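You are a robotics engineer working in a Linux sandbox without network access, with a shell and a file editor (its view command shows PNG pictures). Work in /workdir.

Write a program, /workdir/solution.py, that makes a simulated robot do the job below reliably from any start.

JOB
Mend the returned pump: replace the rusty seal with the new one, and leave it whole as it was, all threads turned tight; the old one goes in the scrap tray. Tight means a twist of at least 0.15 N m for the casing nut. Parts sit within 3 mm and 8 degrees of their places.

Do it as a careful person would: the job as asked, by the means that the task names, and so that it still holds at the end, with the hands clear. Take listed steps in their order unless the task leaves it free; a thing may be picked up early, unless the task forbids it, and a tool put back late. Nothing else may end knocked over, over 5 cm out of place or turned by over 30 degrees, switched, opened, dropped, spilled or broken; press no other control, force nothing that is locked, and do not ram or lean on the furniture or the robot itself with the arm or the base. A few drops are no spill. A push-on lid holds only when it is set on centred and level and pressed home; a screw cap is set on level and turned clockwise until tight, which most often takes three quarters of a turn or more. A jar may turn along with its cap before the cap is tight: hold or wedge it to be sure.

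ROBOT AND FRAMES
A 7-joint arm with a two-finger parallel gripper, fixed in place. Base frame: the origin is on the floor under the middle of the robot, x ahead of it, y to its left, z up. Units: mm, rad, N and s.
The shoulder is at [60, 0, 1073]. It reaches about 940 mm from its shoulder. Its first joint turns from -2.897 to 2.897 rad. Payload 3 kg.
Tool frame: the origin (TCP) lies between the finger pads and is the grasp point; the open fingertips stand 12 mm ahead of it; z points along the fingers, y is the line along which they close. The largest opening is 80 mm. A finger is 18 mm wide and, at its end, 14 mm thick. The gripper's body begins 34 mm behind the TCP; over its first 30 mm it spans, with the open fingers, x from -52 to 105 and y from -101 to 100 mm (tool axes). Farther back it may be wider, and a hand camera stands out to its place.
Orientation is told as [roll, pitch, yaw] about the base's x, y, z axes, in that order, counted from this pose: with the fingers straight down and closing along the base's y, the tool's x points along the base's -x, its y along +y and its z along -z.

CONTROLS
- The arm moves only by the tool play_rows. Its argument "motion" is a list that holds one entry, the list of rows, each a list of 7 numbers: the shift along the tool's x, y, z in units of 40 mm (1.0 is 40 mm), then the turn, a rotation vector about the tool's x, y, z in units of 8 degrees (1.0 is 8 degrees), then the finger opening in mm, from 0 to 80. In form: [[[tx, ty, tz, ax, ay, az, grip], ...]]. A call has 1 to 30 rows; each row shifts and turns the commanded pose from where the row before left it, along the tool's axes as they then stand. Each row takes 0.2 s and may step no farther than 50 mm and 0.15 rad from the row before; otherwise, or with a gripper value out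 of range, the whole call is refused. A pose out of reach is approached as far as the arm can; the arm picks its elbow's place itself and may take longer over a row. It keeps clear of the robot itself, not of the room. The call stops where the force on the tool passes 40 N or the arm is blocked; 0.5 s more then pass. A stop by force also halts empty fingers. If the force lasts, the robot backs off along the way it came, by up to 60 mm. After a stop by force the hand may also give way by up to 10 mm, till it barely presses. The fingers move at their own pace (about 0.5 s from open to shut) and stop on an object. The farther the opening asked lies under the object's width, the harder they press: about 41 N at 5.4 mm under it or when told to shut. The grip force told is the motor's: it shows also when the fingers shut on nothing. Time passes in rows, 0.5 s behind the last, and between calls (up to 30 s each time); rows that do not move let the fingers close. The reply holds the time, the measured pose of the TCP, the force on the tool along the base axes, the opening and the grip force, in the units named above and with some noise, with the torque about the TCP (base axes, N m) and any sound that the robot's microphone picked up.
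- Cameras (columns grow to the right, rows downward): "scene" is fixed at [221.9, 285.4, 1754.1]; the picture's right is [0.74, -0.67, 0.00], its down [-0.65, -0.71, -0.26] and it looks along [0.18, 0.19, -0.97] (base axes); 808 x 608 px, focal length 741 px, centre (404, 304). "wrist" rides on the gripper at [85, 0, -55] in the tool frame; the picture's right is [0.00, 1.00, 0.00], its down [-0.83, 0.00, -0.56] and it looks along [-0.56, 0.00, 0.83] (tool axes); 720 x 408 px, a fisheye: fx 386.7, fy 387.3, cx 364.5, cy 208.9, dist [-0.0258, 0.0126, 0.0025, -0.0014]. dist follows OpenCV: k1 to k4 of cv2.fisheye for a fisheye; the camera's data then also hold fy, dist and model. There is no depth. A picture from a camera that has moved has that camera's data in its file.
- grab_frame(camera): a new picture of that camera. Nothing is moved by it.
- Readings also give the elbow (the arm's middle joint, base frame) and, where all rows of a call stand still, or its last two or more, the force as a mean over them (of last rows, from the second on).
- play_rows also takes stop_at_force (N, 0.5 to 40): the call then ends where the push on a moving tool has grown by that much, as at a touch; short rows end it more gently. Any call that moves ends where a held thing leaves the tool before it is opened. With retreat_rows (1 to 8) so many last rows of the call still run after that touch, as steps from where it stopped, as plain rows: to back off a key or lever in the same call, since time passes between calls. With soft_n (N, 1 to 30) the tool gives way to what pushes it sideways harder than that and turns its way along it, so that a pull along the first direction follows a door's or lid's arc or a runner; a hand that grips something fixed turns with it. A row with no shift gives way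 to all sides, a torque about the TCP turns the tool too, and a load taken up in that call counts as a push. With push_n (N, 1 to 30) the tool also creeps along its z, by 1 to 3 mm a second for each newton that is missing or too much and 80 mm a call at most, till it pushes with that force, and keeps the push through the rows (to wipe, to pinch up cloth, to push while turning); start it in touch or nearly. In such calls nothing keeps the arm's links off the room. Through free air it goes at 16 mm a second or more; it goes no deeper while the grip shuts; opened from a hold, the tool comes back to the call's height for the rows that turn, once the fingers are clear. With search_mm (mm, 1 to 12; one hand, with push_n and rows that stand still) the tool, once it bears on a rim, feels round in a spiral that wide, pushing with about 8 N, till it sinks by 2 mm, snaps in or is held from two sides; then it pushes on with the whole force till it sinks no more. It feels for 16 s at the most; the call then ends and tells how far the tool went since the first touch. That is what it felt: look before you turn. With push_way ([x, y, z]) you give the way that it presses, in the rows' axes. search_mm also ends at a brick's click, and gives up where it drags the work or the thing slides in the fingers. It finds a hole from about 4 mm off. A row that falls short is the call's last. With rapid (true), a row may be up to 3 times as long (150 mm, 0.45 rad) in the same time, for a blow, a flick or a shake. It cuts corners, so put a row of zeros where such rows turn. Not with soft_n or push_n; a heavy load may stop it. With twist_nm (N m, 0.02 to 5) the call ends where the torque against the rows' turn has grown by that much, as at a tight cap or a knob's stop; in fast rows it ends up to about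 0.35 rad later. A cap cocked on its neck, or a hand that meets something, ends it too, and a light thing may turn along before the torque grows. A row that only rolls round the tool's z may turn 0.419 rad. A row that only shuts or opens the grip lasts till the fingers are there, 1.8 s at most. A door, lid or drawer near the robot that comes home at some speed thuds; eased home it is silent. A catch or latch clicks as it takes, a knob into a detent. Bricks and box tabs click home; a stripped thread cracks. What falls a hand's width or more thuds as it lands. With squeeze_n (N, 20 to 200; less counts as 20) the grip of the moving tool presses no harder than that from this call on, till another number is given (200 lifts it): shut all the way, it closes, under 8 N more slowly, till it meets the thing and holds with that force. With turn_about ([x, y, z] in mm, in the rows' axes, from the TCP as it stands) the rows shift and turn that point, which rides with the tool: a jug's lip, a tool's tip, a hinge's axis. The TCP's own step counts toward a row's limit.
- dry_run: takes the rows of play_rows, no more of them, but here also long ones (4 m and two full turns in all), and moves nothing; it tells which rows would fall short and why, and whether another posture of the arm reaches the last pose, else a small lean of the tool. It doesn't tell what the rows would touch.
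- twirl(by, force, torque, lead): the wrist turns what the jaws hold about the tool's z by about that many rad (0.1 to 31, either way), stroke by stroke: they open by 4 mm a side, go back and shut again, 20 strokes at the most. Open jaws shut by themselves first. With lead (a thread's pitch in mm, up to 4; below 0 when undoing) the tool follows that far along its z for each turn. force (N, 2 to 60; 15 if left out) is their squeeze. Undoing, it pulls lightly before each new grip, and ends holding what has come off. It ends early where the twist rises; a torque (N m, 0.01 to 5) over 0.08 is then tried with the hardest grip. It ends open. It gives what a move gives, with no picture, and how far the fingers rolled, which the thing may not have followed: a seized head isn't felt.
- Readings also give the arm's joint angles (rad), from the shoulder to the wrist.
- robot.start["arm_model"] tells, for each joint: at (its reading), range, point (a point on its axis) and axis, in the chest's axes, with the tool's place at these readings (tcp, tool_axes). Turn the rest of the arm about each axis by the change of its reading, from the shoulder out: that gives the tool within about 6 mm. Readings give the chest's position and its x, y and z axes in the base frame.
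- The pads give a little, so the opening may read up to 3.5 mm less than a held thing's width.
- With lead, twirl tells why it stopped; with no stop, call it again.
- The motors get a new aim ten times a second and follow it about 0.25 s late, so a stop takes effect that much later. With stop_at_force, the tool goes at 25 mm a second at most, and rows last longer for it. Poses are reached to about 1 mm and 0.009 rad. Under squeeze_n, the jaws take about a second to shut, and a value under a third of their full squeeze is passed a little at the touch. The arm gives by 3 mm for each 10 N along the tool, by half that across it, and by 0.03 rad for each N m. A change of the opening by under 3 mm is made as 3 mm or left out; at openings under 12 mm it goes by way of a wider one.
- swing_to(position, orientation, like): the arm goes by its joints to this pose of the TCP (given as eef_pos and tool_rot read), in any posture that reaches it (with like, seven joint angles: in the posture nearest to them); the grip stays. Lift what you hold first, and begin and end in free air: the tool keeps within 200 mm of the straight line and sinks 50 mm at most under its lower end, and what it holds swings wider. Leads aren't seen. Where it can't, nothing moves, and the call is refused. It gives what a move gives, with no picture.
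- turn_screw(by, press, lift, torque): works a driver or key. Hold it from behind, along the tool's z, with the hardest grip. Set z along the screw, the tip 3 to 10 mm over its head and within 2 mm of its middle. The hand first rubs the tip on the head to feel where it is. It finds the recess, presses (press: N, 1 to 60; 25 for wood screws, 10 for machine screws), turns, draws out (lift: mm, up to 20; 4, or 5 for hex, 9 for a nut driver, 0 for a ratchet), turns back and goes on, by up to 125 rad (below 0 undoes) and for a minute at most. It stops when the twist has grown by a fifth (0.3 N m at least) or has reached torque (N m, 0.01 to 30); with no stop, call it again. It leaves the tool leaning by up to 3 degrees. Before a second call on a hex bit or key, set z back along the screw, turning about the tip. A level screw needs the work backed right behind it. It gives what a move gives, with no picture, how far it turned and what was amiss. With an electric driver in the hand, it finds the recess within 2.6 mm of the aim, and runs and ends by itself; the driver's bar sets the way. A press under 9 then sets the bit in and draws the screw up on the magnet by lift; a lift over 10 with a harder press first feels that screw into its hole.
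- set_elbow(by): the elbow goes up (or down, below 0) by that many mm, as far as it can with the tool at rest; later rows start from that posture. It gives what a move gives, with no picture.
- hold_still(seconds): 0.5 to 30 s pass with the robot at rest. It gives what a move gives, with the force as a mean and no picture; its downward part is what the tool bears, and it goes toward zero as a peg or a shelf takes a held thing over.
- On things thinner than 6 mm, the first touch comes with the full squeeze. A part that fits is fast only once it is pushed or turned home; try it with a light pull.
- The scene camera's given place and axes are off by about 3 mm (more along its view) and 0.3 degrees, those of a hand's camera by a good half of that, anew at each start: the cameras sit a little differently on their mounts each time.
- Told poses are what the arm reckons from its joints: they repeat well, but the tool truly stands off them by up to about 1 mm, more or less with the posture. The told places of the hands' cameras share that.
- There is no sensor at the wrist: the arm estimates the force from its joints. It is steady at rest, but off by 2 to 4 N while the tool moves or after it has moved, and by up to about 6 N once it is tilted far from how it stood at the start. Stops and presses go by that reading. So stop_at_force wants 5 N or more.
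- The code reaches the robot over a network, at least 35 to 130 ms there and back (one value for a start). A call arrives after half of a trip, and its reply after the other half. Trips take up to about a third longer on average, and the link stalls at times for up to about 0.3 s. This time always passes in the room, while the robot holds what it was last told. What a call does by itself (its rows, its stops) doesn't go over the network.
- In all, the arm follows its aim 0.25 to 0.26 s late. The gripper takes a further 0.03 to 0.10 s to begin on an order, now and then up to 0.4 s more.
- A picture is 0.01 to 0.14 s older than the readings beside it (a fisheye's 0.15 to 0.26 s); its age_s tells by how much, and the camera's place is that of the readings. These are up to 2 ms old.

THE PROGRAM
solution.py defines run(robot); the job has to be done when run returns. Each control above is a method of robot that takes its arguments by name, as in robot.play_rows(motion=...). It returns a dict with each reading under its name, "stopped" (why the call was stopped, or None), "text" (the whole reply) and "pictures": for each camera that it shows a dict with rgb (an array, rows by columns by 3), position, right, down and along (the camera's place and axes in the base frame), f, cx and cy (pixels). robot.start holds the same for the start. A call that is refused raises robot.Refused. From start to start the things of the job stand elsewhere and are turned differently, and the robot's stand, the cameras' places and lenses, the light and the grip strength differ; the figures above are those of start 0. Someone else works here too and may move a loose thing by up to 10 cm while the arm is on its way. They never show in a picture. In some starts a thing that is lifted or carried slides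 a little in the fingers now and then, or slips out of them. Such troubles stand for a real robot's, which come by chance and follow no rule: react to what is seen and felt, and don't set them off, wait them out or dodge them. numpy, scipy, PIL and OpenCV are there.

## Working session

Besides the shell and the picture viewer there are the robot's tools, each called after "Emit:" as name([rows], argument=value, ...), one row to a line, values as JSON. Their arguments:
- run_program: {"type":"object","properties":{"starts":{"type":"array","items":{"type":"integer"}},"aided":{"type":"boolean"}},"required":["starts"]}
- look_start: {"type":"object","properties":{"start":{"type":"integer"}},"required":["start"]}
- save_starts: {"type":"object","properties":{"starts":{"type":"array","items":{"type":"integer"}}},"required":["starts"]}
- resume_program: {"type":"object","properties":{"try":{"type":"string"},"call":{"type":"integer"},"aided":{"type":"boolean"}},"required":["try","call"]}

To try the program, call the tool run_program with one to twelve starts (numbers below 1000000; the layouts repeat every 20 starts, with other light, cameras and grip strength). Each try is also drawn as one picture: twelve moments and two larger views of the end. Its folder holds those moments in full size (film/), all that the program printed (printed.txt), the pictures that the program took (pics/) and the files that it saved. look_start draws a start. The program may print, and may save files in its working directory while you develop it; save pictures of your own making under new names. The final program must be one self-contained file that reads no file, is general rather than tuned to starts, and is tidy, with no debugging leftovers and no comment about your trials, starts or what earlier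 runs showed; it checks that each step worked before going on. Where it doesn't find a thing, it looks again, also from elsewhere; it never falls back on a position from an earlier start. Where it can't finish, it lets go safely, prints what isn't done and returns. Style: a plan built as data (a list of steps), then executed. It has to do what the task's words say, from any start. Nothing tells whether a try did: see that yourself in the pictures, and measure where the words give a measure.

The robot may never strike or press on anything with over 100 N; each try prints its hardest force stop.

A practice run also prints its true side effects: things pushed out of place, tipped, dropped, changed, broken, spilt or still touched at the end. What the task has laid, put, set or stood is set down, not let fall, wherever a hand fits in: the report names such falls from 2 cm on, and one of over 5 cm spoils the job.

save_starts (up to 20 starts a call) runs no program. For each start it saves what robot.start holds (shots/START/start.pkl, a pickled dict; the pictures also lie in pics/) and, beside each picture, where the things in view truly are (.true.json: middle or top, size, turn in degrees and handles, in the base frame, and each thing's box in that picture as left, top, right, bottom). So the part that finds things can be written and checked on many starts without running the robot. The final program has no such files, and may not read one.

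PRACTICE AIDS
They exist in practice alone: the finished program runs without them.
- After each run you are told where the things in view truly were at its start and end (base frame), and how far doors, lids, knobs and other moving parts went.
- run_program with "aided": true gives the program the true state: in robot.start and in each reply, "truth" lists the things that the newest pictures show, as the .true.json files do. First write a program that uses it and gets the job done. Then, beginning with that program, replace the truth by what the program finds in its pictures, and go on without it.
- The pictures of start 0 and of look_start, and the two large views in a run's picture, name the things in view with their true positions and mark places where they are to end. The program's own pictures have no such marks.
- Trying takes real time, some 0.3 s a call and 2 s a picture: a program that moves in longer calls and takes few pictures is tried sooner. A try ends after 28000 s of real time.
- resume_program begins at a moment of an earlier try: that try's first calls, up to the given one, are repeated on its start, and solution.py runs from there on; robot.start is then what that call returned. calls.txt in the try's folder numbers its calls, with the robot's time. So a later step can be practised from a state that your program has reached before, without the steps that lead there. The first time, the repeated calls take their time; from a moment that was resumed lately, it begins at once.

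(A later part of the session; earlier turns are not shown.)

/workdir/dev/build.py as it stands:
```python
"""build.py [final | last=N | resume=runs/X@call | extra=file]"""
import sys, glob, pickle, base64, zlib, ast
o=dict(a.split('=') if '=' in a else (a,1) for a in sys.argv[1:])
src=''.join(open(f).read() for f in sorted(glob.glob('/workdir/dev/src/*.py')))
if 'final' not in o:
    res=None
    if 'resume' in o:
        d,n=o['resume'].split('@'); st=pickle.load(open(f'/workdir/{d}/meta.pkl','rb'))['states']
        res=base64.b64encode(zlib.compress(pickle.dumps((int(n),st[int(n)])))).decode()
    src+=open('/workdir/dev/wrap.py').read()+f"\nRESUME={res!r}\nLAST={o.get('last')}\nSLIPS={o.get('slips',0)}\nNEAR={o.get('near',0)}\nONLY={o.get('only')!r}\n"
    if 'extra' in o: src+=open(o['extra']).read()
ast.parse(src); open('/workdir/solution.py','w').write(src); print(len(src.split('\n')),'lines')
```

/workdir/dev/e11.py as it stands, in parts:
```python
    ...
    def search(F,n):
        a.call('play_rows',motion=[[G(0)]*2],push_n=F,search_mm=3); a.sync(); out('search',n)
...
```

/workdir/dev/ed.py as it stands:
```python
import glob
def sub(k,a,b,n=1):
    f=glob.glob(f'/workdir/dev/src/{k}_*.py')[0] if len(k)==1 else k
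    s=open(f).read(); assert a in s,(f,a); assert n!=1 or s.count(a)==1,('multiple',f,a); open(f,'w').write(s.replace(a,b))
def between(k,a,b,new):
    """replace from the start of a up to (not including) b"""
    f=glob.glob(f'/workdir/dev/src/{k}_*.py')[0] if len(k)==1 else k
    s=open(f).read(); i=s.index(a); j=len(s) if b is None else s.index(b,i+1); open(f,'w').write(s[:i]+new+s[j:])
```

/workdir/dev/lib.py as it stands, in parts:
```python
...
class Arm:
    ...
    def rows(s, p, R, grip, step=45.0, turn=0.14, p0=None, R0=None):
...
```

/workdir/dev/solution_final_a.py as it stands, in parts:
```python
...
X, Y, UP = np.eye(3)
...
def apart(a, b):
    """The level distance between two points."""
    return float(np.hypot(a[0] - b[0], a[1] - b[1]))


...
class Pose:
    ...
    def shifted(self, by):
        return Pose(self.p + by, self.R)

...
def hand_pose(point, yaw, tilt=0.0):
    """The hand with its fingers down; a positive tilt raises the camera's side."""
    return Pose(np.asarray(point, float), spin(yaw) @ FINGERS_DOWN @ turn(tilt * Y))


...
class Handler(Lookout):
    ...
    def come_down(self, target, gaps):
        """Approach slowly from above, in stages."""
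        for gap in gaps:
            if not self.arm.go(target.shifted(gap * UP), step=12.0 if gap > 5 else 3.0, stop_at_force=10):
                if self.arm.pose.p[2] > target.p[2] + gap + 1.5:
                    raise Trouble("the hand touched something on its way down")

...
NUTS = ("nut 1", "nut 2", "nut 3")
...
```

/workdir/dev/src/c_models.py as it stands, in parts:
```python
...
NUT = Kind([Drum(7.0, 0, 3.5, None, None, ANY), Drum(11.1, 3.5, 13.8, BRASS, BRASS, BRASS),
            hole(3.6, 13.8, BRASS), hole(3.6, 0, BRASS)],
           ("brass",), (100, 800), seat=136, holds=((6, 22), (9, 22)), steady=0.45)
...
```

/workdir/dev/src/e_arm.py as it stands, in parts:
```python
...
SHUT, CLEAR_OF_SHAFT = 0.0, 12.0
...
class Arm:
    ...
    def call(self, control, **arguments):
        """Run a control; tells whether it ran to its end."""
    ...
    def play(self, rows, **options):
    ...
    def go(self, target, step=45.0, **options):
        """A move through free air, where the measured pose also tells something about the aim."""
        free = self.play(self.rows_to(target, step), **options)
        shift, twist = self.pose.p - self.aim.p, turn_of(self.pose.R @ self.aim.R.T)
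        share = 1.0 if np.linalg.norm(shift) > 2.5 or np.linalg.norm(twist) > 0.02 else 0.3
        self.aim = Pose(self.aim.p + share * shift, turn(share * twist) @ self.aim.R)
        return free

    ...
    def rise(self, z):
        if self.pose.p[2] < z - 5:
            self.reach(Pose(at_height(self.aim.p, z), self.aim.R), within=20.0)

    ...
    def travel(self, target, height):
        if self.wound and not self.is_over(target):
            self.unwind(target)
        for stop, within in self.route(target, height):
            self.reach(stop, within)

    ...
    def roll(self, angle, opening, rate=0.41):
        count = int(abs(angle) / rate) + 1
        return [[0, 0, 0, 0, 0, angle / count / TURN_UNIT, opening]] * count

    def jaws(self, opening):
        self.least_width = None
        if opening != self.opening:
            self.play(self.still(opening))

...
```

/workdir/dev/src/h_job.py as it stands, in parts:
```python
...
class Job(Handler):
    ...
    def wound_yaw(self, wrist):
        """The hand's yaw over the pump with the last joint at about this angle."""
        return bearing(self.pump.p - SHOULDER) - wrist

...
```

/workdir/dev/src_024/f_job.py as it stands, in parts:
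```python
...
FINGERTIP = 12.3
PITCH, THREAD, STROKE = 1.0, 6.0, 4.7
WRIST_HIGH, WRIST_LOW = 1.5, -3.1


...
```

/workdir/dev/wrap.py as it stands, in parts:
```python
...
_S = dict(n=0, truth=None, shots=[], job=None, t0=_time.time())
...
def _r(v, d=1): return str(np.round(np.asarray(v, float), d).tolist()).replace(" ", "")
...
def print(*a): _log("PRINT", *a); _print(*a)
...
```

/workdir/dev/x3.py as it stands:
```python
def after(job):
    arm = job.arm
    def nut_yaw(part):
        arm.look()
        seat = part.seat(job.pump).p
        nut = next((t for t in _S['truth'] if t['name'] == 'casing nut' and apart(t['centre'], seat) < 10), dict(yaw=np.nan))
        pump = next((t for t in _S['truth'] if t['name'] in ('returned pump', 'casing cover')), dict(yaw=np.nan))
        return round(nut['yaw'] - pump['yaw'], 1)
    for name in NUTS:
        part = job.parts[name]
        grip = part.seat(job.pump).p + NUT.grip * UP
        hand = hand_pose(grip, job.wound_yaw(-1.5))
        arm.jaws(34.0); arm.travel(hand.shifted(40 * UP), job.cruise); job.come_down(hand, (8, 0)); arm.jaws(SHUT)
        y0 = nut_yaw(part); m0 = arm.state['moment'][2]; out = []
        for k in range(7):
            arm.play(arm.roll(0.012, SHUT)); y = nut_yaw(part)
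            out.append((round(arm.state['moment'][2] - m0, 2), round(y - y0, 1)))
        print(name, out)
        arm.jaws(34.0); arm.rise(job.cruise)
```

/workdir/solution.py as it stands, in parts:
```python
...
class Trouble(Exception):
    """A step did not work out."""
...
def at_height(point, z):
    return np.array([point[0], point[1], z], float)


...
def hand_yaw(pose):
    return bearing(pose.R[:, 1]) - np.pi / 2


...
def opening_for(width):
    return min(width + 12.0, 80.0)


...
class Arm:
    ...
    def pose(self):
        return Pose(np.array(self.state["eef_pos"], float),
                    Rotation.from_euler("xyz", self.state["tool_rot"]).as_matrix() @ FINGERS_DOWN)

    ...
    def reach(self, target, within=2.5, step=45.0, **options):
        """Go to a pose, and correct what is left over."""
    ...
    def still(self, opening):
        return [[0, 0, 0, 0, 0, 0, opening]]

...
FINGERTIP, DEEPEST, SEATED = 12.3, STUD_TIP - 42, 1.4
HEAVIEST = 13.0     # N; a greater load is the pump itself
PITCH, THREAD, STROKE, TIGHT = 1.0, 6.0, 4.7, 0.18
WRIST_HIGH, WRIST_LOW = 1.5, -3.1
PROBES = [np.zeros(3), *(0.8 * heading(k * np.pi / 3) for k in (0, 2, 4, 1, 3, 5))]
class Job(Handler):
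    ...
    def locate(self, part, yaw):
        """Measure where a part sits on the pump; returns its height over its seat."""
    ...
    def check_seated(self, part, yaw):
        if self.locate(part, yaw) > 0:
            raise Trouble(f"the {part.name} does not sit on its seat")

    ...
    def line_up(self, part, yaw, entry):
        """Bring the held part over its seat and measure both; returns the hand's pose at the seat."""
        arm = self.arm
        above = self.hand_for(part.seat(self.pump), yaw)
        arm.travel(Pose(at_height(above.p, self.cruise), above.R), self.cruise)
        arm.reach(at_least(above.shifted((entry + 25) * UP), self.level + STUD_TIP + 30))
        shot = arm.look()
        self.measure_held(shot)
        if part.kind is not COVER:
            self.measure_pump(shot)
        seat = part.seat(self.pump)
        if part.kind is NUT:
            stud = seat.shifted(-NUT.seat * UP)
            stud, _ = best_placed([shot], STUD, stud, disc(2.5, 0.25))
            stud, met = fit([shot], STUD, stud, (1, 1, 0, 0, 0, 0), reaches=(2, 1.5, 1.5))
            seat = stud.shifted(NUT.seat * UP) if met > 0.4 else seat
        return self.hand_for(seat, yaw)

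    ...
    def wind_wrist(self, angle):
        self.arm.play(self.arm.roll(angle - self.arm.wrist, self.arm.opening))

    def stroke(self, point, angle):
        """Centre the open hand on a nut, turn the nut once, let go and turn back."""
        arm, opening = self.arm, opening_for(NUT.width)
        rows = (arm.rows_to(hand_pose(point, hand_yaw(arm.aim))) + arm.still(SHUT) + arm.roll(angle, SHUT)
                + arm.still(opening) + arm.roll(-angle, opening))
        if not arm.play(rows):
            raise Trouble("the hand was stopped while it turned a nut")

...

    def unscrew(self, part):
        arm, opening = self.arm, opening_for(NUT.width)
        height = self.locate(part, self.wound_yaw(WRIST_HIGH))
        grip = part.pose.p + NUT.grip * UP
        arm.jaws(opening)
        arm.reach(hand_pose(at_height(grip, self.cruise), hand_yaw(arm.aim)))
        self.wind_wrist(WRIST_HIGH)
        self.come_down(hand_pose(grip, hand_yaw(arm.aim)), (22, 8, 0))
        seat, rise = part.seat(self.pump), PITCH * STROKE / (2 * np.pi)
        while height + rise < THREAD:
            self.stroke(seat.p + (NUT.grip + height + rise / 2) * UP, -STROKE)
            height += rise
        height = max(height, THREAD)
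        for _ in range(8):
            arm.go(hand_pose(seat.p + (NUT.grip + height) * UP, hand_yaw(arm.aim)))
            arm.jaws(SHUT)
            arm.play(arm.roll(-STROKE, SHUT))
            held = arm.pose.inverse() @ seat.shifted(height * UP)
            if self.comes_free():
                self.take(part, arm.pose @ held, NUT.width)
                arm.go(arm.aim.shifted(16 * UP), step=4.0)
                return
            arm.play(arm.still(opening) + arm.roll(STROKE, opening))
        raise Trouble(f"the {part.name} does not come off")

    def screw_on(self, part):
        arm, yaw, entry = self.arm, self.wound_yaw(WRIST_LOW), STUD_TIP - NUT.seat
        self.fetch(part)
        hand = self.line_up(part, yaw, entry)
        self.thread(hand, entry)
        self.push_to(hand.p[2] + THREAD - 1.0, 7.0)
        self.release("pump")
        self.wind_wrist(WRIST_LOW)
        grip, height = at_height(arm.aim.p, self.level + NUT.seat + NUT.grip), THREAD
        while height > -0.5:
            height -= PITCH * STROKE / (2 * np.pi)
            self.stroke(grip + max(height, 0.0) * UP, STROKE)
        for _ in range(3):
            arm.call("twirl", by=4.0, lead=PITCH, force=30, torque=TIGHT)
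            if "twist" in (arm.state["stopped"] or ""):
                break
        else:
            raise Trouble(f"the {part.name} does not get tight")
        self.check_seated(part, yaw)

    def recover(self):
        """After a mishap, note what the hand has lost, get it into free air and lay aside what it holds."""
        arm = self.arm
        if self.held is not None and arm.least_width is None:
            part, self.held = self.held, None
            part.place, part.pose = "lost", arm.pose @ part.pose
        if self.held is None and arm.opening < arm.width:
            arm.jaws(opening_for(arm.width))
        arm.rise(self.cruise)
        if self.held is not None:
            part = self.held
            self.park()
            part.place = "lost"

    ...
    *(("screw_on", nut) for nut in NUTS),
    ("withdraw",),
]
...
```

```bash
cd /workdir && for r in 013 014 016; do echo == $r; cut -c1-260 runs/${r}_start19/printed.txt | tail -24; done; cat dev/e12.py | tail -30
```

```text
== 013
# 30 play_rows {} rows 1 0.4s []
     t: 612.9 | p: [474.1 385.1 863.7] | rot: [-0.005 0.012 -2.604] | force: [1.6 -0.6 0.4] | m: [0.07 0.18 -0.19] | w: 0.0 | gf: 25.5 | q: [-0.515 1.398 1.485 2.063 -1.464 1.403 -2.145] | stops so far: 3 the hardest at 45 N
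RES step [474.1 385.1 863.7] -149.2 [1.6, -0.6, 0.4] [0.07, 0.18, -0.19] 0.0 [505.0, 356.0, 747.0] -123.0 180 pump -47.0  []
# 31 play_rows {} rows 1 0.7s []
     t: 613.7 | p: [474.2 385.0 863.6] | rot: [-0.005 0.01 -2.709] | force: [0.3 -0.9 1.1] | m: [0.08 0.12 0.25] | w: 0.0 | gf: 25.3 | q: [-0.513 1.388 1.48 2.063 -1.459 1.396 -2.042] | stops so far: 3 the hardest at 45 N
RES step [474.2 385.  863.6] -155.2 [0.3, -0.9, 1.1] [0.08, 0.12, 0.25] 0.0 [505.0, 356.0, 747.0] -123.0 180 pump -47.0  []
# 32 play_rows {} rows 1 0.4s []
     t: 614.5 | p: [474.5 385.1 863.6] | rot: [-0.004 0.004 -2.81] | force: [1.1 0.7 0.8] | m: [0.01 0.15 -0.16] | w: 0.0 | gf: 25.2 | q: [-0.508 1.379 1.477 2.056 -1.445 1.395 -1.944] | stops so far: 3 the hardest at 45 N
RES step [474.5 385.1 863.6] -161.0 [1.1, 0.7, 0.8] [0.01, 0.15, -0.16] 0.0 [505.0, 356.0, 747.0] -123.0 180 pump -47.0  []
# 33 play_rows {} rows 1 0.4s []
     t: 615.4 | p: [474.6 384.9 863.6] | rot: [-0.004 0.003 -2.904] | force: [2.6 -0.8 0.8] | m: [0.11 0.12 0.14] | w: 0.0 | gf: 25.7 | q: [-0.51 1.389 1.48 2.058 -1.452 1.403 -1.85] | stops so far: 3 the hardest at 45 N
RES step [474.6 384.9 863.6] -166.4 [2.6, -0.8, 0.8] [0.11, 0.12, 0.14] 0.0 [505.0, 356.0, 747.0] -123.0 180 pump -47.0  []
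# 34 play_rows {} rows 1 0.4s []
     t: 616.2 | p: [474.5 385.0 863.6] | rot: [-0.004 0.004 -3.007] | force: [1.6 0.4 0.3] | m: [-0.05 0.28 0.14] | w: 0.0 | gf: 24.9 | q: [-0.51 1.379 1.477 2.058 -1.445 1.395 -1.747] | stops so far: 3 the hardest at 45 N
RES step [474.5 385.  863.6] -172.3 [1.6, 0.4, 0.3] [-0.05, 0.28, 0.14] 0.0 [505.0, 356.0, 747.0] -123.0 180 pump -47.0  []
# 35 play_rows {} rows 1 0.4s []
     t: 617.1 | p: [474.6 385.0 863.8] | rot: [-0.005 0.004 -3.107] | force: [1.5 -0.4 0.5] | m: [0.0 0.16 0.2] | w: 0.0 | gf: 25.2 | q: [-0.508 1.37 1.471 2.058 -1.44 1.386 -1.648] | stops so far: 3 the hardest at 45 N
RES step [474.6 385.  863.8] -178.0 [1.5, -0.4, 0.5] [0.0, 0.16, 0.2] 0.0 [505.0, 356.0, 747.0] -123.0 180 pump -47.0  []
# 36 play_rows {} rows 1 0.4s []
     t: 617.9 | p: [474.7 384.9 863.7] | rot: [-0.005 0.004 3.079] | force: [1.6 -0.2 -0.4] | m: [0.08 0.21 -0.03] | w: 0.0 | gf: 25.0 | q: [-0.51 1.379 1.477 2.058 -1.447 1.395 -1.55] | stops so far: 3 the hardest at 45 N
RES step [474.7 384.9 863.7] 176.4 [1.6, -0.2, -0.4] [0.08, 0.21, -0.03] 0.0 [505.0, 356.0, 747.0] -123.0 180 pump -47.0  []
# 37 play_rows {} rows 1 0.4s []
     t: 618.7 | p: [474.7 385.1 863.9] | rot: [-0.012 -0.002 2.977] | force: [2.0 -0.5 -0.4] | m: [0.09 0.29 -0.05] | w: 0.0 | gf: 25.5 | q: [-0.513 1.372 1.473 2.059 -1.44 1.379 -1.452] | stops so far: 3 the hardest at 45 N
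RES step [474.7 385.1 863.9] 170.6 [2.0, -0.5, -0.4] [0.09, 0.29, -0.05] 0.0 [505.0, 356.0, 747.0] -123.0 180 pump -47.0  []
== 014
# 35 play_rows {} rows 1 2.7s []
     t: 596.8 | p: [449.8 466.6 890.7] | rot: [0.0 0.002 2.196] | force: [2.5 5.7 -0.4] | m: [0.02 0.18 0.01] | w: 21.1 | gf: 32.7 | q: [0.129 0.574 0.794 1.972 -0.557 0.826 -0.96] | stops so far: 2 the hardest at 40 N
RES step [449.8 466.6 890.7] 125.8 [2.5, 5.7, -0.4] [0.02, 0.18, 0.01] 21.1 [451.0, 466.0, 883.0] -152.0 0 pump -43.0  []
# 36 play_rows {} rows 1 2.8s []
     t: 597.6 | p: [449.9 466.5 890.7] | rot: [0.0 -0.001 2.098] | force: [1.6 6.0 -0.1] | m: [-0.03 -0.01 0.23] | w: 21.1 | gf: 31.9 | q: [0.141 0.567 0.778 1.974 -0.541 0.819 -0.873] | stops so far: 2 the hardest at 40 N
RES step [449.9 466.5 890.7] 120.2 [1.6, 6.0, -0.1] [-0.03, -0.01, 0.23] 21.1 [451.0, 466.0, 883.0] -157.0 0 pump -43.0  []
# 37 play_rows {} rows 1 2.7s []
     t: 598.4 | p: [450.0 466.4 890.6] | rot: [-0.002 0.0 1.995] | force: [3.0 6.1 0.9] | m: [0.03 0.23 0.13] | w: 21.1 | gf: 31.8 | q: [0.159 0.557 0.757 1.976 -0.525 0.812 -0.778] | stops so far: 2 the hardest at 40 N
RES step [450.  466.4 890.6] 114.3 [3.0, 6.1, 0.9] [0.03, 0.23, 0.13] 21.1 [451.0, 466.0, 883.0] -163.0 0 pump -43.0  []
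# 38 play_rows {} rows 1 2.2s []
     t: 599.3 | p: [450.2 466.5 890.5] | rot: [0.0 0.004 1.896] | force: [0.9 6.1 0.6] | m: [0.27 0.21 0.16] | w: 21.1 | gf: 32.0 | q: [0.178 0.55 0.738 1.974 -0.51 0.813 -0.688] | stops so far: 2 the hardest at 40 N
RES step [450.2 466.5 890.5] 108.6 [0.9, 6.1, 0.6] [0.27, 0.21, 0.16] 21.1 [451.0, 466.0, 883.0] -169.0 0 pump -43.0  []
# 39 play_rows {} rows 1 2.3s []
     t: 600.1 | p: [450.3 466.5 890.5] | rot: [0.0 0.002 1.79] | force: [3.3 5.4 -0.6] | m: [0.11 0.23 0.02] | w: 21.1 | gf: 31.7 | q: [0.194 0.541 0.721 1.976 -0.492 0.806 -0.595] | stops so far: 2 the hardest at 40 N
RES step [450.3 466.5 890.5] 102.6 [3.3, 5.4, -0.6] [0.11, 0.23, 0.02] 21.1 [451.0, 466.0, 883.0] -175.0 0 pump -43.0  []
# 40 play_rows {} rows 1 2.4s []
     t: 601.0 | p: [450.5 466.3 890.6] | rot: [0.002 -0.002 1.695] | force: [2.6 5.5 -0.5] | m: [0.08 0.13 0.09] | w: 21.1 | gf: 32.0 | q: [0.208 0.534 0.705 1.977 -0.476 0.799 -0.511] | stops so far: 2 the hardest at 40 N
RES step [450.5 466.3 890.6] 97.1 [2.6, 5.5, -0.5] [0.08, 0.13, 0.09] 21.1 [451.0, 466.0, 883.0] 179.0 0 pump -43.0  []
# 41 play_rows {} rows 1 2.5s []
     t: 602.0 | p: [450.5 466.3 890.5] | rot: [0.0 0.0 1.59] | force: [3.1 5.0 0.4] | m: [0.22 -0.02 0.08] | w: 21.1 | gf: 32.0 | q: [0.227 0.527 0.684 1.979 -0.463 0.796 -0.415] | stops so far: 2 the hardest at 40 N
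RES step [450.5 466.3 890.5] 91.1 [3.1, 5.0, 0.4] [0.22, -0.02, 0.08] 21.1 [451.0, 466.0, 883.0] 173.0 0 pump -44.0  []
# 42 play_rows {} rows 1 2.4s []
     t: 602.8 | p: [450.6 466.1 890.2] | rot: [0.0 -0.001 1.496] | force: [1.5 5.8 0.0] | m: [0.01 0.18 -0.02] | w: 21.1 | gf: 31.4 | q: [0.239 0.52 0.667 1.981 -0.447 0.789 -0.33] | stops so far: 2 the hardest at 40 N
RES step [450.6 466.1 890.2] 85.7 [1.5, 5.8, 0.0] [0.01, 0.18, -0.02] 21.1 [451.0, 466.0, 883.0] 168.0 0 pump -44.0  []
== 016
     t: 706.9 | p: [449.2 466.3 890.7] | rot: [0.005 0.002 -0.408] | force: [1.9 6.2 0.4] | m: [-0.08 0.14 0.32] | w: 20.7 | gf: 32.3 | q: [0.618 0.426 0.265 2.004 -0.161 0.728 1.389] | stops so far: 2 the hardest at 40 N
RES g0 tw0.50 [449.2 466.3 890.7] -23.4 [1.9, 6.2, 0.4] [-0.08, 0.14, 0.32] 20.7 32.3 116.0 pump -44.0  []
# 60 play_rows {} rows 1 2.6s []
     t: 708.3 | p: [449.3 466.3 890.7] | rot: [0.005 0.0 -0.41] | force: [0.9 0.7 0.5] | mean force: [0.73 0.88 0.44] | m: [0.02 0.17 0.0] | w: 32.8 | gf: 0.1 | q: [0.62 0.426 0.265 2.002 -0.161 0.73 1.391] | stops so far: 2 the hardest at 40 N
# 61 play_rows {} rows 8 0.9s []
     t: 710.5 | p: [449.6 464.9 890.4] | rot: [0.0 0.002 0.59] | force: [0.9 -0.2 0.9] | m: [-0.03 0.01 0.01] | w: 32.8 | gf: 0.0 | q: [0.464 0.45 0.426 1.995 -0.267 0.75 0.461] | stops so far: 2 the hardest at 40 N
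# 62 play_rows {} rows 1 1.8s []
     t: 711.6 | p: [449.7 464.8 890.2] | rot: [0.0 0.002 0.588] | force: [1.2 -0.4 0.8] | mean force: [1.09 -0.28 0.91] | m: [-0.1 0.09 0.01] | w: 21.1 | gf: 32.0 | q: [0.464 0.45 0.426 1.997 -0.267 0.75 0.463] | stops so far: 2 the hardest at 40 N
# 63 play_rows {'twist_nm': 0.7} rows 10 7.1s []
     t: 714.6 | p: [449.7 466.2 890.3] | rot: [0.0 0.0 -0.409] | force: [3.1 4.0 0.3] | m: [0.15 0.29 0.07] | w: 20.7 | gf: 32.0 | q: [0.632 0.426 0.251 1.998 -0.155 0.735 1.386] | stops so far: 2 the hardest at 40 N
RES g0 tw0.70 [449.7 466.2 890.3] -23.4 [3.1, 4.0, 0.3] [0.15, 0.29, 0.07] 20.7 32.0 112.0 pump -44.0  []
# 64 play_rows {} rows 1 2.4s []
     t: 715.9 | p: [449.7 466.3 890.2] | rot: [-0.002 0.0 -0.41] | force: [1.1 -0.4 0.3] | mean force: [1.19 -0.22 0.18] | m: [0.15 0.27 -0.11] | w: 32.8 | gf: 0.0 | q: [0.634 0.428 0.251 1.997 -0.155 0.737 1.388] | stops so far: 2 the hardest at 40 N
# 65 play_rows {} rows 8 1.0s []
     t: 718.1 | p: [448.9 464.8 890.0] | rot: [0.003 0.0 0.588] | force: [1.4 0.1 0.5] | m: [-0.05 0.08 0.15] | w: 32.8 | gf: 0.1 | q: [0.475 0.447 0.415 2.002 -0.255 0.744 0.456] | stops so far: 2 the hardest at 40 N
# 66 twirl {'by': 1.5, 'lead': 1.0, 'force': 30, 'torque': 0.2} rows  18.2s []
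     t: 728.8 | p: [448.9 464.5 890.2] | rot: [0.003 -0.002 0.541] | force: [1.7 -0.6 0.8] | mean force: [1.73 -0.62 0.79] | m: [0.07 0.23 -0.02] | w: 32.8 | gf: 0.0 | q: [0.483 0.443 0.405 2.004 -0.248 0.738 0.497] | stops so far: 2 the hardest at 40 N | fing
RES twirl 0.20 [448.9 464.5 890.2] 31.0 [1.7, -0.6, 0.8] [0.07, 0.23, -0.02] 32.8 0.0 111.0 pump -44.0 the twist at the wrist rose to the torque asked for ['fingers rolled: 0.017', 'stopped: the twist at the wrist rose to the torque asked for']
# 67 twirl {'by': 1.5, 'lead': 1.0, 'force': 30, 'torque': 0.3} rows  24.7s []
     t: 743.2 | p: [450.4 465.5 890.1] | rot: [0.003 -0.005 0.094] | force: [0.1 0.3 0.4] | mean force: [0.08 0.22 0.33] | m: [-0.15 0.02 -0.02] | w: 32.8 | gf: 0.1 | q: [0.572 0.431 0.311 2.002 -0.195 0.73 0.909] | stops so far: 2 the hardest at 40 N | finger
RES twirl 0.30 [450.4 465.5 890.1] 5.4 [0.1, 0.3, 0.4] [-0.15, 0.02, -0.02] 32.8 0.1 107.0 pump -44.0  ['fingers rolled: 1.501']
# 68 twirl {'by': 1.5, 'lead': 1.0, 'force': 30, 'torque': 0.5} rows  17.9s []
     t: 751.6 | p: [451.1 464.1 890.3] | rot: [0.009 0.007 -1.407] | force: [0.6 0.3 1.7] | mean force: [0.66 0.18 1.51] | m: [0.0 0.16 0.09] | w: 32.8 | gf: 0.1 | q: [1.333 0.459 -0.482 2.004 0.309 0.738 2.072] | stops so far: 2 the hardest at 40 N | fingers 
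RES twirl 0.50 [451.1 464.1 890.3] -80.6 [0.6, 0.3, 1.7] [0.0, 0.16, 0.09] 32.8 0.1 105.0 pump -44.0  ['fingers rolled: 1.501']
def run(robot):
    a = Arm(robot); a.grip=0
    def out(tag):
        t=things(a.truth,'casing nut')[0]; p=things(a.truth,'returned pump')[0]
        print('RES',tag,a.p,round(np.degrees(yaw_of(a.R)),1),a.last['force'],a.last['moment'],a.last['grip_width'],t['centre'],t['yaw'],t['tilt'],'pump',p['yaw'],(a.last['stopped'] or '')[:90], [l for l in a.last['text'].split('\n') if 'heard' in l or 'went' in l or 'roll' in l or 'mean' in l])
    n=np.array([450.0,465.2,0]); out('start')
    a.fly(Z(n,940),down(np.radians(45))); out('carry')
    if a.last['grip_width']<15: return
    roll(a,-2.8-q7(a),0); a.fly(Z(n,908),n=2)
    a.call('play_rows',motion=[[G(0)]*2],push_n=5,search_mm=3); a.sync(); out('search')
    if a.last['grip_width']<15 or a.p[2]>898: return
    a.move(a.cp-[0,0,1.0]); out('pre')
    roll(a,4.0,0); out('first')
    z=a.p[2]; a.move(a.cp+[0,0,3]); out('pull'); a.move(a.cp-[0,0,2.6]); 
    roll(a,-4.8,33,pre=[G(33)]); out('back')
    for k in range(6):
        stroke(a,4.8,33,0.76); out('stroke')
    a.jaws(0)
    roll(a,4.0,0,twist_nm=0.3); out('to 36.8')
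    roll(a,-3.0,33,pre=[G(33)]); out('back'); a.jaws(0); out('shut')
    for k in range(22):
        roll(a,0.1,0); out('step')
```

```bash
cd /workdir && cat > dev/x4.py <<'EOF'
def experiment(job):
    arm = job.arm
    def nut_yaw(part):
        arm.robot.grab_frame(camera='wrist')
        seat = part.seat(job.pump).p
        nut = next((t for t in _S['truth'] if t['name'] == 'casing nut' and apart(t['centre'], seat) < 10), dict(yaw=np.nan))
        pump = next((t for t in _S['truth'] if t['name'] in ('returned pump', 'casing cover')), dict(yaw=np.nan))
        return nut['yaw'] - pump['yaw'], pump['yaw']
    def moment(n=10):
        ms = []
        for _ in range(n):
            arm.call('hold_still', seconds=0.5); ms.append(arm.state['moment'][2])
        return np.mean(ms), np.std(ms)
    for name in NUTS:
        part = job.parts[name]
        grip = part.seat(job.pump).p + NUT.grip * UP
        hand = hand_pose(grip, job.wound_yaw(-1.2))
        arm.jaws(34.0); arm.travel(hand.shifted(40 * UP), job.cruise); job.come_down(hand, (8, 0))
        free = []
        for d in (0.1, 0.1, -0.1, -0.1):
            arm.play(arm.roll(d, 34.0)); free.append(_r(moment(), 2))
        print(name, 'open jaws', free)
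        arm.jaws(SHUT)
        y0 = nut_yaw(part)[0]; m0 = moment()[0]; total = 0
        for steps in ([0.08] * 6, [-0.03] * 2 + [-0.15] * 10, [0.15] * 16):
            out = []
            for d in steps:
                arm.play(arm.roll(d, SHUT)); total += d; m = moment(6)[0]; y, p = nut_yaw(part)
                out.append(f"{-np.degrees(total):.0f}/{(y - y0 + 180) % 360 - 180:.0f}:{m - m0:.2f}")
            print('  ', ' '.join(out), 'pump', p, 'm0 %.2f' % m0)
        arm.jaws(34.0); arm.rise(job.cruise)
EOF
python3 dev/build.py resume=runs/044_start81@553 extra=dev/x4.py; sed -n 551,555p runs/044_start81/calls.txt
```

```text
1919 lines
551 998.4 s play_rows
552 999.5 s hold_still
553 999.5 s grab_frame
554 1001.4 s play_rows
555 1004.7 s play_rows
```

Emit:
resume_program(try="044_start81", call=553, aided=true)

```text
start 81: the program ran to its end; ended at 1944 s after 1002 calls; force stops 0; side effects: none; picture: runs/045_start81/film.png
truly, at the start (base frame, mm): new seal middle [269.0, 499.0, 747.0], turned 99.0 degrees; casing cover middle [390.0, 404.0, 862.0], turned -45.0 degrees; casing nut middle [416.0, 430.0, 883.0], turned -45.0 degrees; casing nut middle [335.0, 409.0, 883.0], turned -45.0 degrees; casing nut middle [394.0, 350.0, 883.0], turned -45.0 degrees; scrap top [601.0, 333.0, 744.0], turned -45.0 degrees; returned pump middle [382.0, 396.0, 818.0], turned -45.0 degrees; scrap tray middle [601.0, 333.0, 754.0], turned -45.0 degrees
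truly, at the end (base frame, mm): casing cover middle [390.0, 404.0, 862.0], turned -46.0 degrees; casing nut middle [417.0, 430.0, 883.0], turned 98.0 degrees; casing nut middle [336.0, 409.0, 883.0], turned 154.0 degrees; casing nut middle [394.0, 350.0, 883.0], turned -155.0 degrees; rusty seal middle [602.0, 333.0, 751.0], turned -90.0 degrees; scrap top [601.0, 333.0, 744.0], turned -45.0 degrees; returned pump middle [382.0, 396.0, 818.0], turned -45.0 degrees; scrap tray middle [601.0, 333.0, 754.0], turned -45.0 degrees; seal change leaflet middle [525.0, 672.0, 873.0], turned -50.0 degrees
nut 1 open jaws ['[0.05,0.0]', '[-0.06,0.0]', '[-0.11,0.0]', '[-0.06,0.01]']
   -5/0:-0.04 -9/0:-0.04 -14/0:0.05 -18/0:-0.06 -23/0:-0.10 -28/0:-0.04 pump -46.0 m0 -0.08
   -26/0:-0.15 -24/0:-0.14 -15/0:-0.06 -7/0:-0.06 2/1:-0.05 10/1:-0.05 19/1:0.04 28/1:-0.15 36/1:-0.09 45/1:0.01 53/2:-0.02 62/2:-0.05 pump -46.0 m0 -0.08
   53/2:0.02 45/2:0.14 36/2:0.11 28/2:0.08 19/2:0.33 10/2:0.32 2/2:0.12 -7/2:0.07 -15/2:0.24 -24/2:0.03 -33/2:-0.06 -41/2:0.16 -50/2:0.08 -58/2:-0.07 -67/2:-0.05 -76/2:0.00 pump -46.0 m0 -0.08
nut 2 open jaws ['[0.23,0.0]', '[0.27,0.01]', '[0.05,0.01]', '[0.11,0.0]']
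   -5/-4:-0.02 -9/-7:0.01 -14/-11:-0.00 -18/-12:0.01 -23/-12:-0.04 -28/-12:-0.16 pump -46.0 m0 0.10
   -26/-11:-0.22 -24/-11:-0.20 -15/-11:-0.16 -7/-5:-0.26 2/3:-0.13 10/12:-0.16 19/21:-0.21 28/29:-0.20 36/38:-0.17 45/46:-0.01 53/55:-0.02 62/64:-0.17 pump -46.0 m0 0.10
   53/55:-0.22 45/46:-0.21 36/38:-0.17 28/29:-0.09 19/21:-0.14 10/12:-0.11 2/3:-0.13 -7/-5:-0.07 -15/-12:-0.08 -24/-12:-0.07 -33/-12:-0.15 -41/-12:0.03 -50/-12:-0.13 -58/-12:-0.07 -67/-12:-0.24 -76/-11:-0.14 pump -47.0 m0 0.10
nut 3 open jaws ['[-0.18,0.0]', '[-0.18,0.01]', '[-0.05,0.01]', '[-0.05,0.0]']
   -5/0:0.11 -9/0:0.12 -14/0:-0.11 -18/0:0.03 -23/0:0.03 -28/-2:0.07 pump -46.0 m0 -0.06
   -26/-2:0.07 -24/-2:0.03 -15/3:-0.06 -7/12:-0.02 2/20:-0.01 10/29:-0.04 19/38:-0.11 28/47:0.02 36/54:-0.00 45/63:0.09 53/72:0.08 62/80:0.03 pump -45.0 m0 -0.06
   53/72:-0.05 45/63:-0.10 36/55:-0.02 28/46:-0.15 19/38:-0.18 10/29:-0.02 2/20:-0.06 -7/12:-0.15 -15/5:-0.09 -24/0:0.12 -33/-1:0.04 -41/-1:0.03 -50/-1:0.14 -58/-2:-0.00 -67/-1:-0.09 -76/-1:-0.06 pump -46.0 m0 -0.06
```

```bash
cd /workdir && cat > dev/x4.py <<'EOF'
def experiment(job):
    arm = job.arm
    def nut_yaw(part):
        arm.robot.grab_frame(camera='wrist')
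        seat = part.seat(job.pump).p
        nut = next((t for t in _S['truth'] if t['name'] == 'casing nut' and apart(t['centre'], seat) < 10), dict(yaw=np.nan))
        pump = next((t for t in _S['truth'] if t['name'] in ('returned pump', 'casing cover')), dict(yaw=np.nan))
        return nut['yaw'] - pump['yaw'], pump['yaw']
    for name in NUTS[1:]:
        part = job.parts[name]
        grip = part.seat(job.pump).p + NUT.grip * UP
        hand = hand_pose(grip, job.wound_yaw(-2.0))
        arm.jaws(34.0); arm.travel(hand.shifted(40 * UP), job.cruise); job.come_down(hand, (8, 0))
        y0 = nut_yaw(part)[0]
        def show(): return f"{(nut_yaw(part)[0] - y0 + 180) % 360 - 180:.0f}"
        for torques in ((0.1, 0.15, 0.15, 0.18, 0.18, 0.2, 0.22, 0.25, 0.3), (0.03, 0.05, 0.08, 0.1, 0.12, 0.15, 0.15, 0.18, 0.18, 0.2, 0.22, 0.25), (0.18, 0.18, 0.18)):
            out = []
            for t in torques:
                arm.call('twirl', by=2.0, lead=1.0, force=30, torque=t)
                out.append(f"{t}:{show()}({arm.state['fingers rolled']}{'S' if arm.state['stopped'] else '-'})")
                arm.go(hand)
            arm.jaws(SHUT); arm.play(arm.roll(0.6, SHUT, 0.05)); out.append('slow:' + show())
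            arm.play(arm.roll(-1.2, SHUT, 0.1)); arm.jaws(34.0); out.append('undone:' + show()); arm.go(hand)
            print(name, ' '.join(out))
        arm.rise(job.cruise)
EOF
python3 dev/build.py resume=runs/044_start81@553 extra=dev/x4.py
```

```text
1913 lines
```

Emit:
resume_program(try="044_start81", call=553, aided=true)

```text
start 81: the program ran to its end; ended at 1671 s after 198 calls; force stops 0; side effects: none; picture: runs/046_start81/film.png
truly, at the start (base frame, mm): new seal middle [269.0, 499.0, 747.0], turned 99.0 degrees; casing cover middle [390.0, 404.0, 862.0], turned -45.0 degrees; casing nut middle [416.0, 430.0, 883.0], turned -45.0 degrees; casing nut middle [335.0, 409.0, 883.0], turned -45.0 degrees; casing nut middle [394.0, 350.0, 883.0], turned -45.0 degrees; scrap top [601.0, 333.0, 744.0], turned -45.0 degrees; returned pump middle [382.0, 396.0, 818.0], turned -45.0 degrees; scrap tray middle [601.0, 333.0, 754.0], turned -45.0 degrees
truly, at the end (base frame, mm): casing cover middle [391.0, 404.0, 862.0], turned -46.0 degrees; casing nut middle [417.0, 429.0, 883.0], turned 95.0 degrees; casing nut middle [336.0, 408.0, 883.0], turned -146.0 degrees; casing nut middle [394.0, 349.0, 883.0], turned -54.0 degrees; rusty seal middle [602.0, 333.0, 751.0], turned -90.0 degrees; scrap top [601.0, 333.0, 744.0], turned -45.0 degrees; returned pump middle [382.0, 395.0, 818.0], turned -46.0 degrees; scrap tray middle [601.0, 333.0, 754.0], turned -45.0 degrees; seal change leaflet middle [525.0, 672.0, 873.0], turned -50.0 degrees
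nut 2 0.1:1(0.035S) 0.15:-3(0.035S) 0.15:-9(0.384S) 0.18:-11(0.0S) 0.18:-11(0.017S) 0.2:-11(0.017S) 0.22:-11(0.017S) 0.25:-11(0.035S) 0.3:-11(2.007-) slow:-12 undone:48
nut 2 0.03:25(0.401S) 0.05:5(0.209S) 0.08:2(0.035S) 0.1:1(0.052S) 0.12:-4(0.157S) 0.15:-10(0.017S) 0.15:-11(0.0S) 0.18:-11(0.017S) 0.18:-11(0.0S) 0.2:-12(0.017S) 0.22:-12(1.396S) 0.25:-12(0.367S) slow:-12 undone:48
nut 2 0.18:-7(0.716S) 0.18:-11(0.017S) 0.18:-11(0.0S) slow:-12 undone:48
nut 3 0.1:0(0.035S) 0.15:0(0.035S) 0.15:1(0.035S) 0.18:1(0.017S) 0.18:1(0.035S) 0.2:1(0.035S) 0.22:1(0.035S) 0.25:1(0.035S) 0.3:0(2.007-) slow:0 undone:4
nut 3 0.03:4(0.0S) 0.05:4(0.0S) 0.08:5(0.0S) 0.1:5(0.017S) 0.12:5(0.017S) 0.15:5(0.035S) 0.15:5(0.017S) 0.18:5(0.017S) 0.18:5(0.035S) 0.2:5(0.017S) 0.22:4(0.017S) 0.25:4(0.035S) slow:4 undone:65
nut 3 0.18:50(0.035S) 0.18:49(0.035S) 0.18:43(0.297S) slow:34 undone:100
```

```bash
cd /workdir/dev && python3 - <<'EOF'
from ed import *
sub('h','PITCH, THREAD, STROKE, TIGHT = 1.0, 6.0, 4.7, 0.18\n','PITCH, THREAD, STROKE = 1.0, 6.0, 4.7\nSNUG, TIGHT = 0.06, 0.2     # N m\n')
sub('h','HEAVIEST = 13.0     # N;','HEAVIEST = 13.0             # N;')
between('h','    def unscrew(','        seat, rise = ','''    def reach_nut(self, part, wrist):
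        """Put the open jaws around a nut on its stud, with the wrist wound up; returns its height over its seat."""
        arm = self.arm
        height = self.locate(part, self.wound_yaw(wrist))
        grip = part.pose.p + NUT.grip * UP
        arm.jaws(opening_for(NUT.width))
        arm.reach(hand_pose(at_height(grip, self.cruise), hand_yaw(arm.aim)))
        self.wind_wrist(wrist)
        self.come_down(hand_pose(grip, hand_yaw(arm.aim)), (22, 8, 0))
        return height

    def twist(self, part, torque):
        """Turn the nut between the jaws until it bears this torque."""
        for _ in range(3):
            self.arm.call("twirl", by=4.0, lead=PITCH, force=30, torque=torque)
            if "twist" in (self.arm.state["stopped"] or ""):
                return
        raise Trouble(f"the {part.name} does not get tight")

    def unscrew(self, part):
        arm, opening = self.arm, opening_for(NUT.width)
        height = self.reach_nut(part, WRIST_HIGH)
''')
sub('h','''        seat, rise = part.seat(self.pump), PITCH * STROKE / (2 * np.pi)
        while height + rise < THREAD:
            self.stroke(seat.p + (NUT.grip + height + rise / 2) * UP, -STROKE)
            height += rise
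''','''        seat = part.seat(self.pump)
        while height + RISE < THREAD:
            self.stroke(seat.p + (NUT.grip + height + RISE / 2) * UP, -STROKE)
            height += RISE
''')
sub('h','SNUG, TIGHT =','RISE = PITCH * STROKE / (2 * np.pi)\nSNUG, TIGHT =')
sub('h','''    def screw_on(self, part):
''','''    def screw_on(self, part):
        """Set a nut on its stud and run it down until it touches the cover."""
''')
between('h','        grip, height = at_height(arm.aim.p','    def recover(','''        grip = at_height(arm.aim.p, self.level + NUT.seat + NUT.grip)
        for height in np.arange(THREAD - RISE, 0.0, -RISE):
            self.stroke(grip + height * UP, STROKE)
        self.twist(part, SNUG)
        self.check_seated(part, yaw)

    def tighten(self, part):
        """Turn a nut tight, keep turning slowly with sliding pads so that it settles, and check its torque."""
        arm = self.arm
        if part.place != "pump":
            self.screw_on(part)
        self.reach_nut(part, WRIST_LOW)
        self.twist(part, TIGHT)
        arm.play(arm.still(SHUT) + arm.roll(1.2, SHUT, rate=0.05) + arm.still(opening_for(NUT.width)), squeeze_n=30)
        self.twist(part, TIGHT)

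''')
sub('i','''    ("withdraw",),''','''    *(("tighten", nut) for nut in 2 * NUTS),    # twice around, as tightening one nut eases the others
    ("withdraw",),''')
open('x3.py','w').write('''def after(job):
    arm = job.arm
    def nut_yaw(part):
        arm.robot.grab_frame(camera='wrist')
        seat = part.seat(job.pump).p
        nut = next((t for t in _S['truth'] if t['name'] == 'casing nut' and apart(t['centre'], seat) < 10), dict(yaw=np.nan))
        pump = next((t for t in _S['truth'] if t['name'] in ('returned pump', 'casing cover')), dict(yaw=np.nan))
        return nut['yaw'] - pump['yaw']
    for name in NUTS:
        part = job.parts[name]
        job.reach_nut(part, WRIST_LOW); hand = arm.aim
        y0 = nut_yaw(part); out = []
        for t in (0.15, 0.15, 0.18, 0.18, 0.22, 0.22):
            arm.call('twirl', by=2.0, lead=1.0, force=30, torque=t)
            out.append(f"{t}:{(nut_yaw(part) - y0 + 180) % 360 - 180:.0f}{'' if arm.state['stopped'] else '(slid)'}")
            arm.go(hand)
        print(name, ' '.join(out))
''')
open('nuts.py','w').write('''import glob,re,sys
for f in sorted(glob.glob(f'/workdir/runs/{sys.argv[1]}*/log.txt')):
    T=open(f).read(); last={}; place={}; rows=[]; step=''
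    for l in T.split('\\n'):
        if l.startswith('STEP'): step=l
        a=re.match(r' <(release|height_on_pump=\\S+) nut (\\d) pump \\[([^\\]]*)\\]',l)
        py=re.search(r'pump:\\[[^\\]]*\\]/y(-?\\d+)',l)
        if not a or not py: continue
        place[a.group(2)]=[float(x) for x in a.group(3).split(',')]
        nuts=[([float(x) for x in q.split(',')],float(y)) for q,y in re.findall(r'casing nut:\\[([^\\]]*)\\]/y(-?\\d+)',l)]
        def yaw(k):
            p=place[k]; return next((y-float(py.group(1)) for q,y in nuts if (q[0]-p[0])**2+(q[1]-p[1])**2<400),float('nan'))
        if a.group(1)=='release': last[a.group(2)]=yaw(a.group(2))
        elif 'tighten' in step or 'withdraw' in step: rows.append('/'.join('%.0f'%((yaw(k)-last[k]+180)%360-180) for k in sorted(last))+' p'+py.group(1))
    print(f[14:26],'grip',max(map(int,re.findall(r' w2\\d\\.\\d/(\\d+)',T))),' | '.join(rows))
''')
EOF
cd ..; python3 dev/build.py final; awk 'length>120' solution.py; python3 dev/unused.py;  python3 dev/build.py extra=dev/x3.py
```

```text
1787 lines
unused def run
bench 29; red 17; other 10; brass 5; blue 15; grey 6; rust 2; dull 4; silver 2; white 2; 
[]
1927 lines
```

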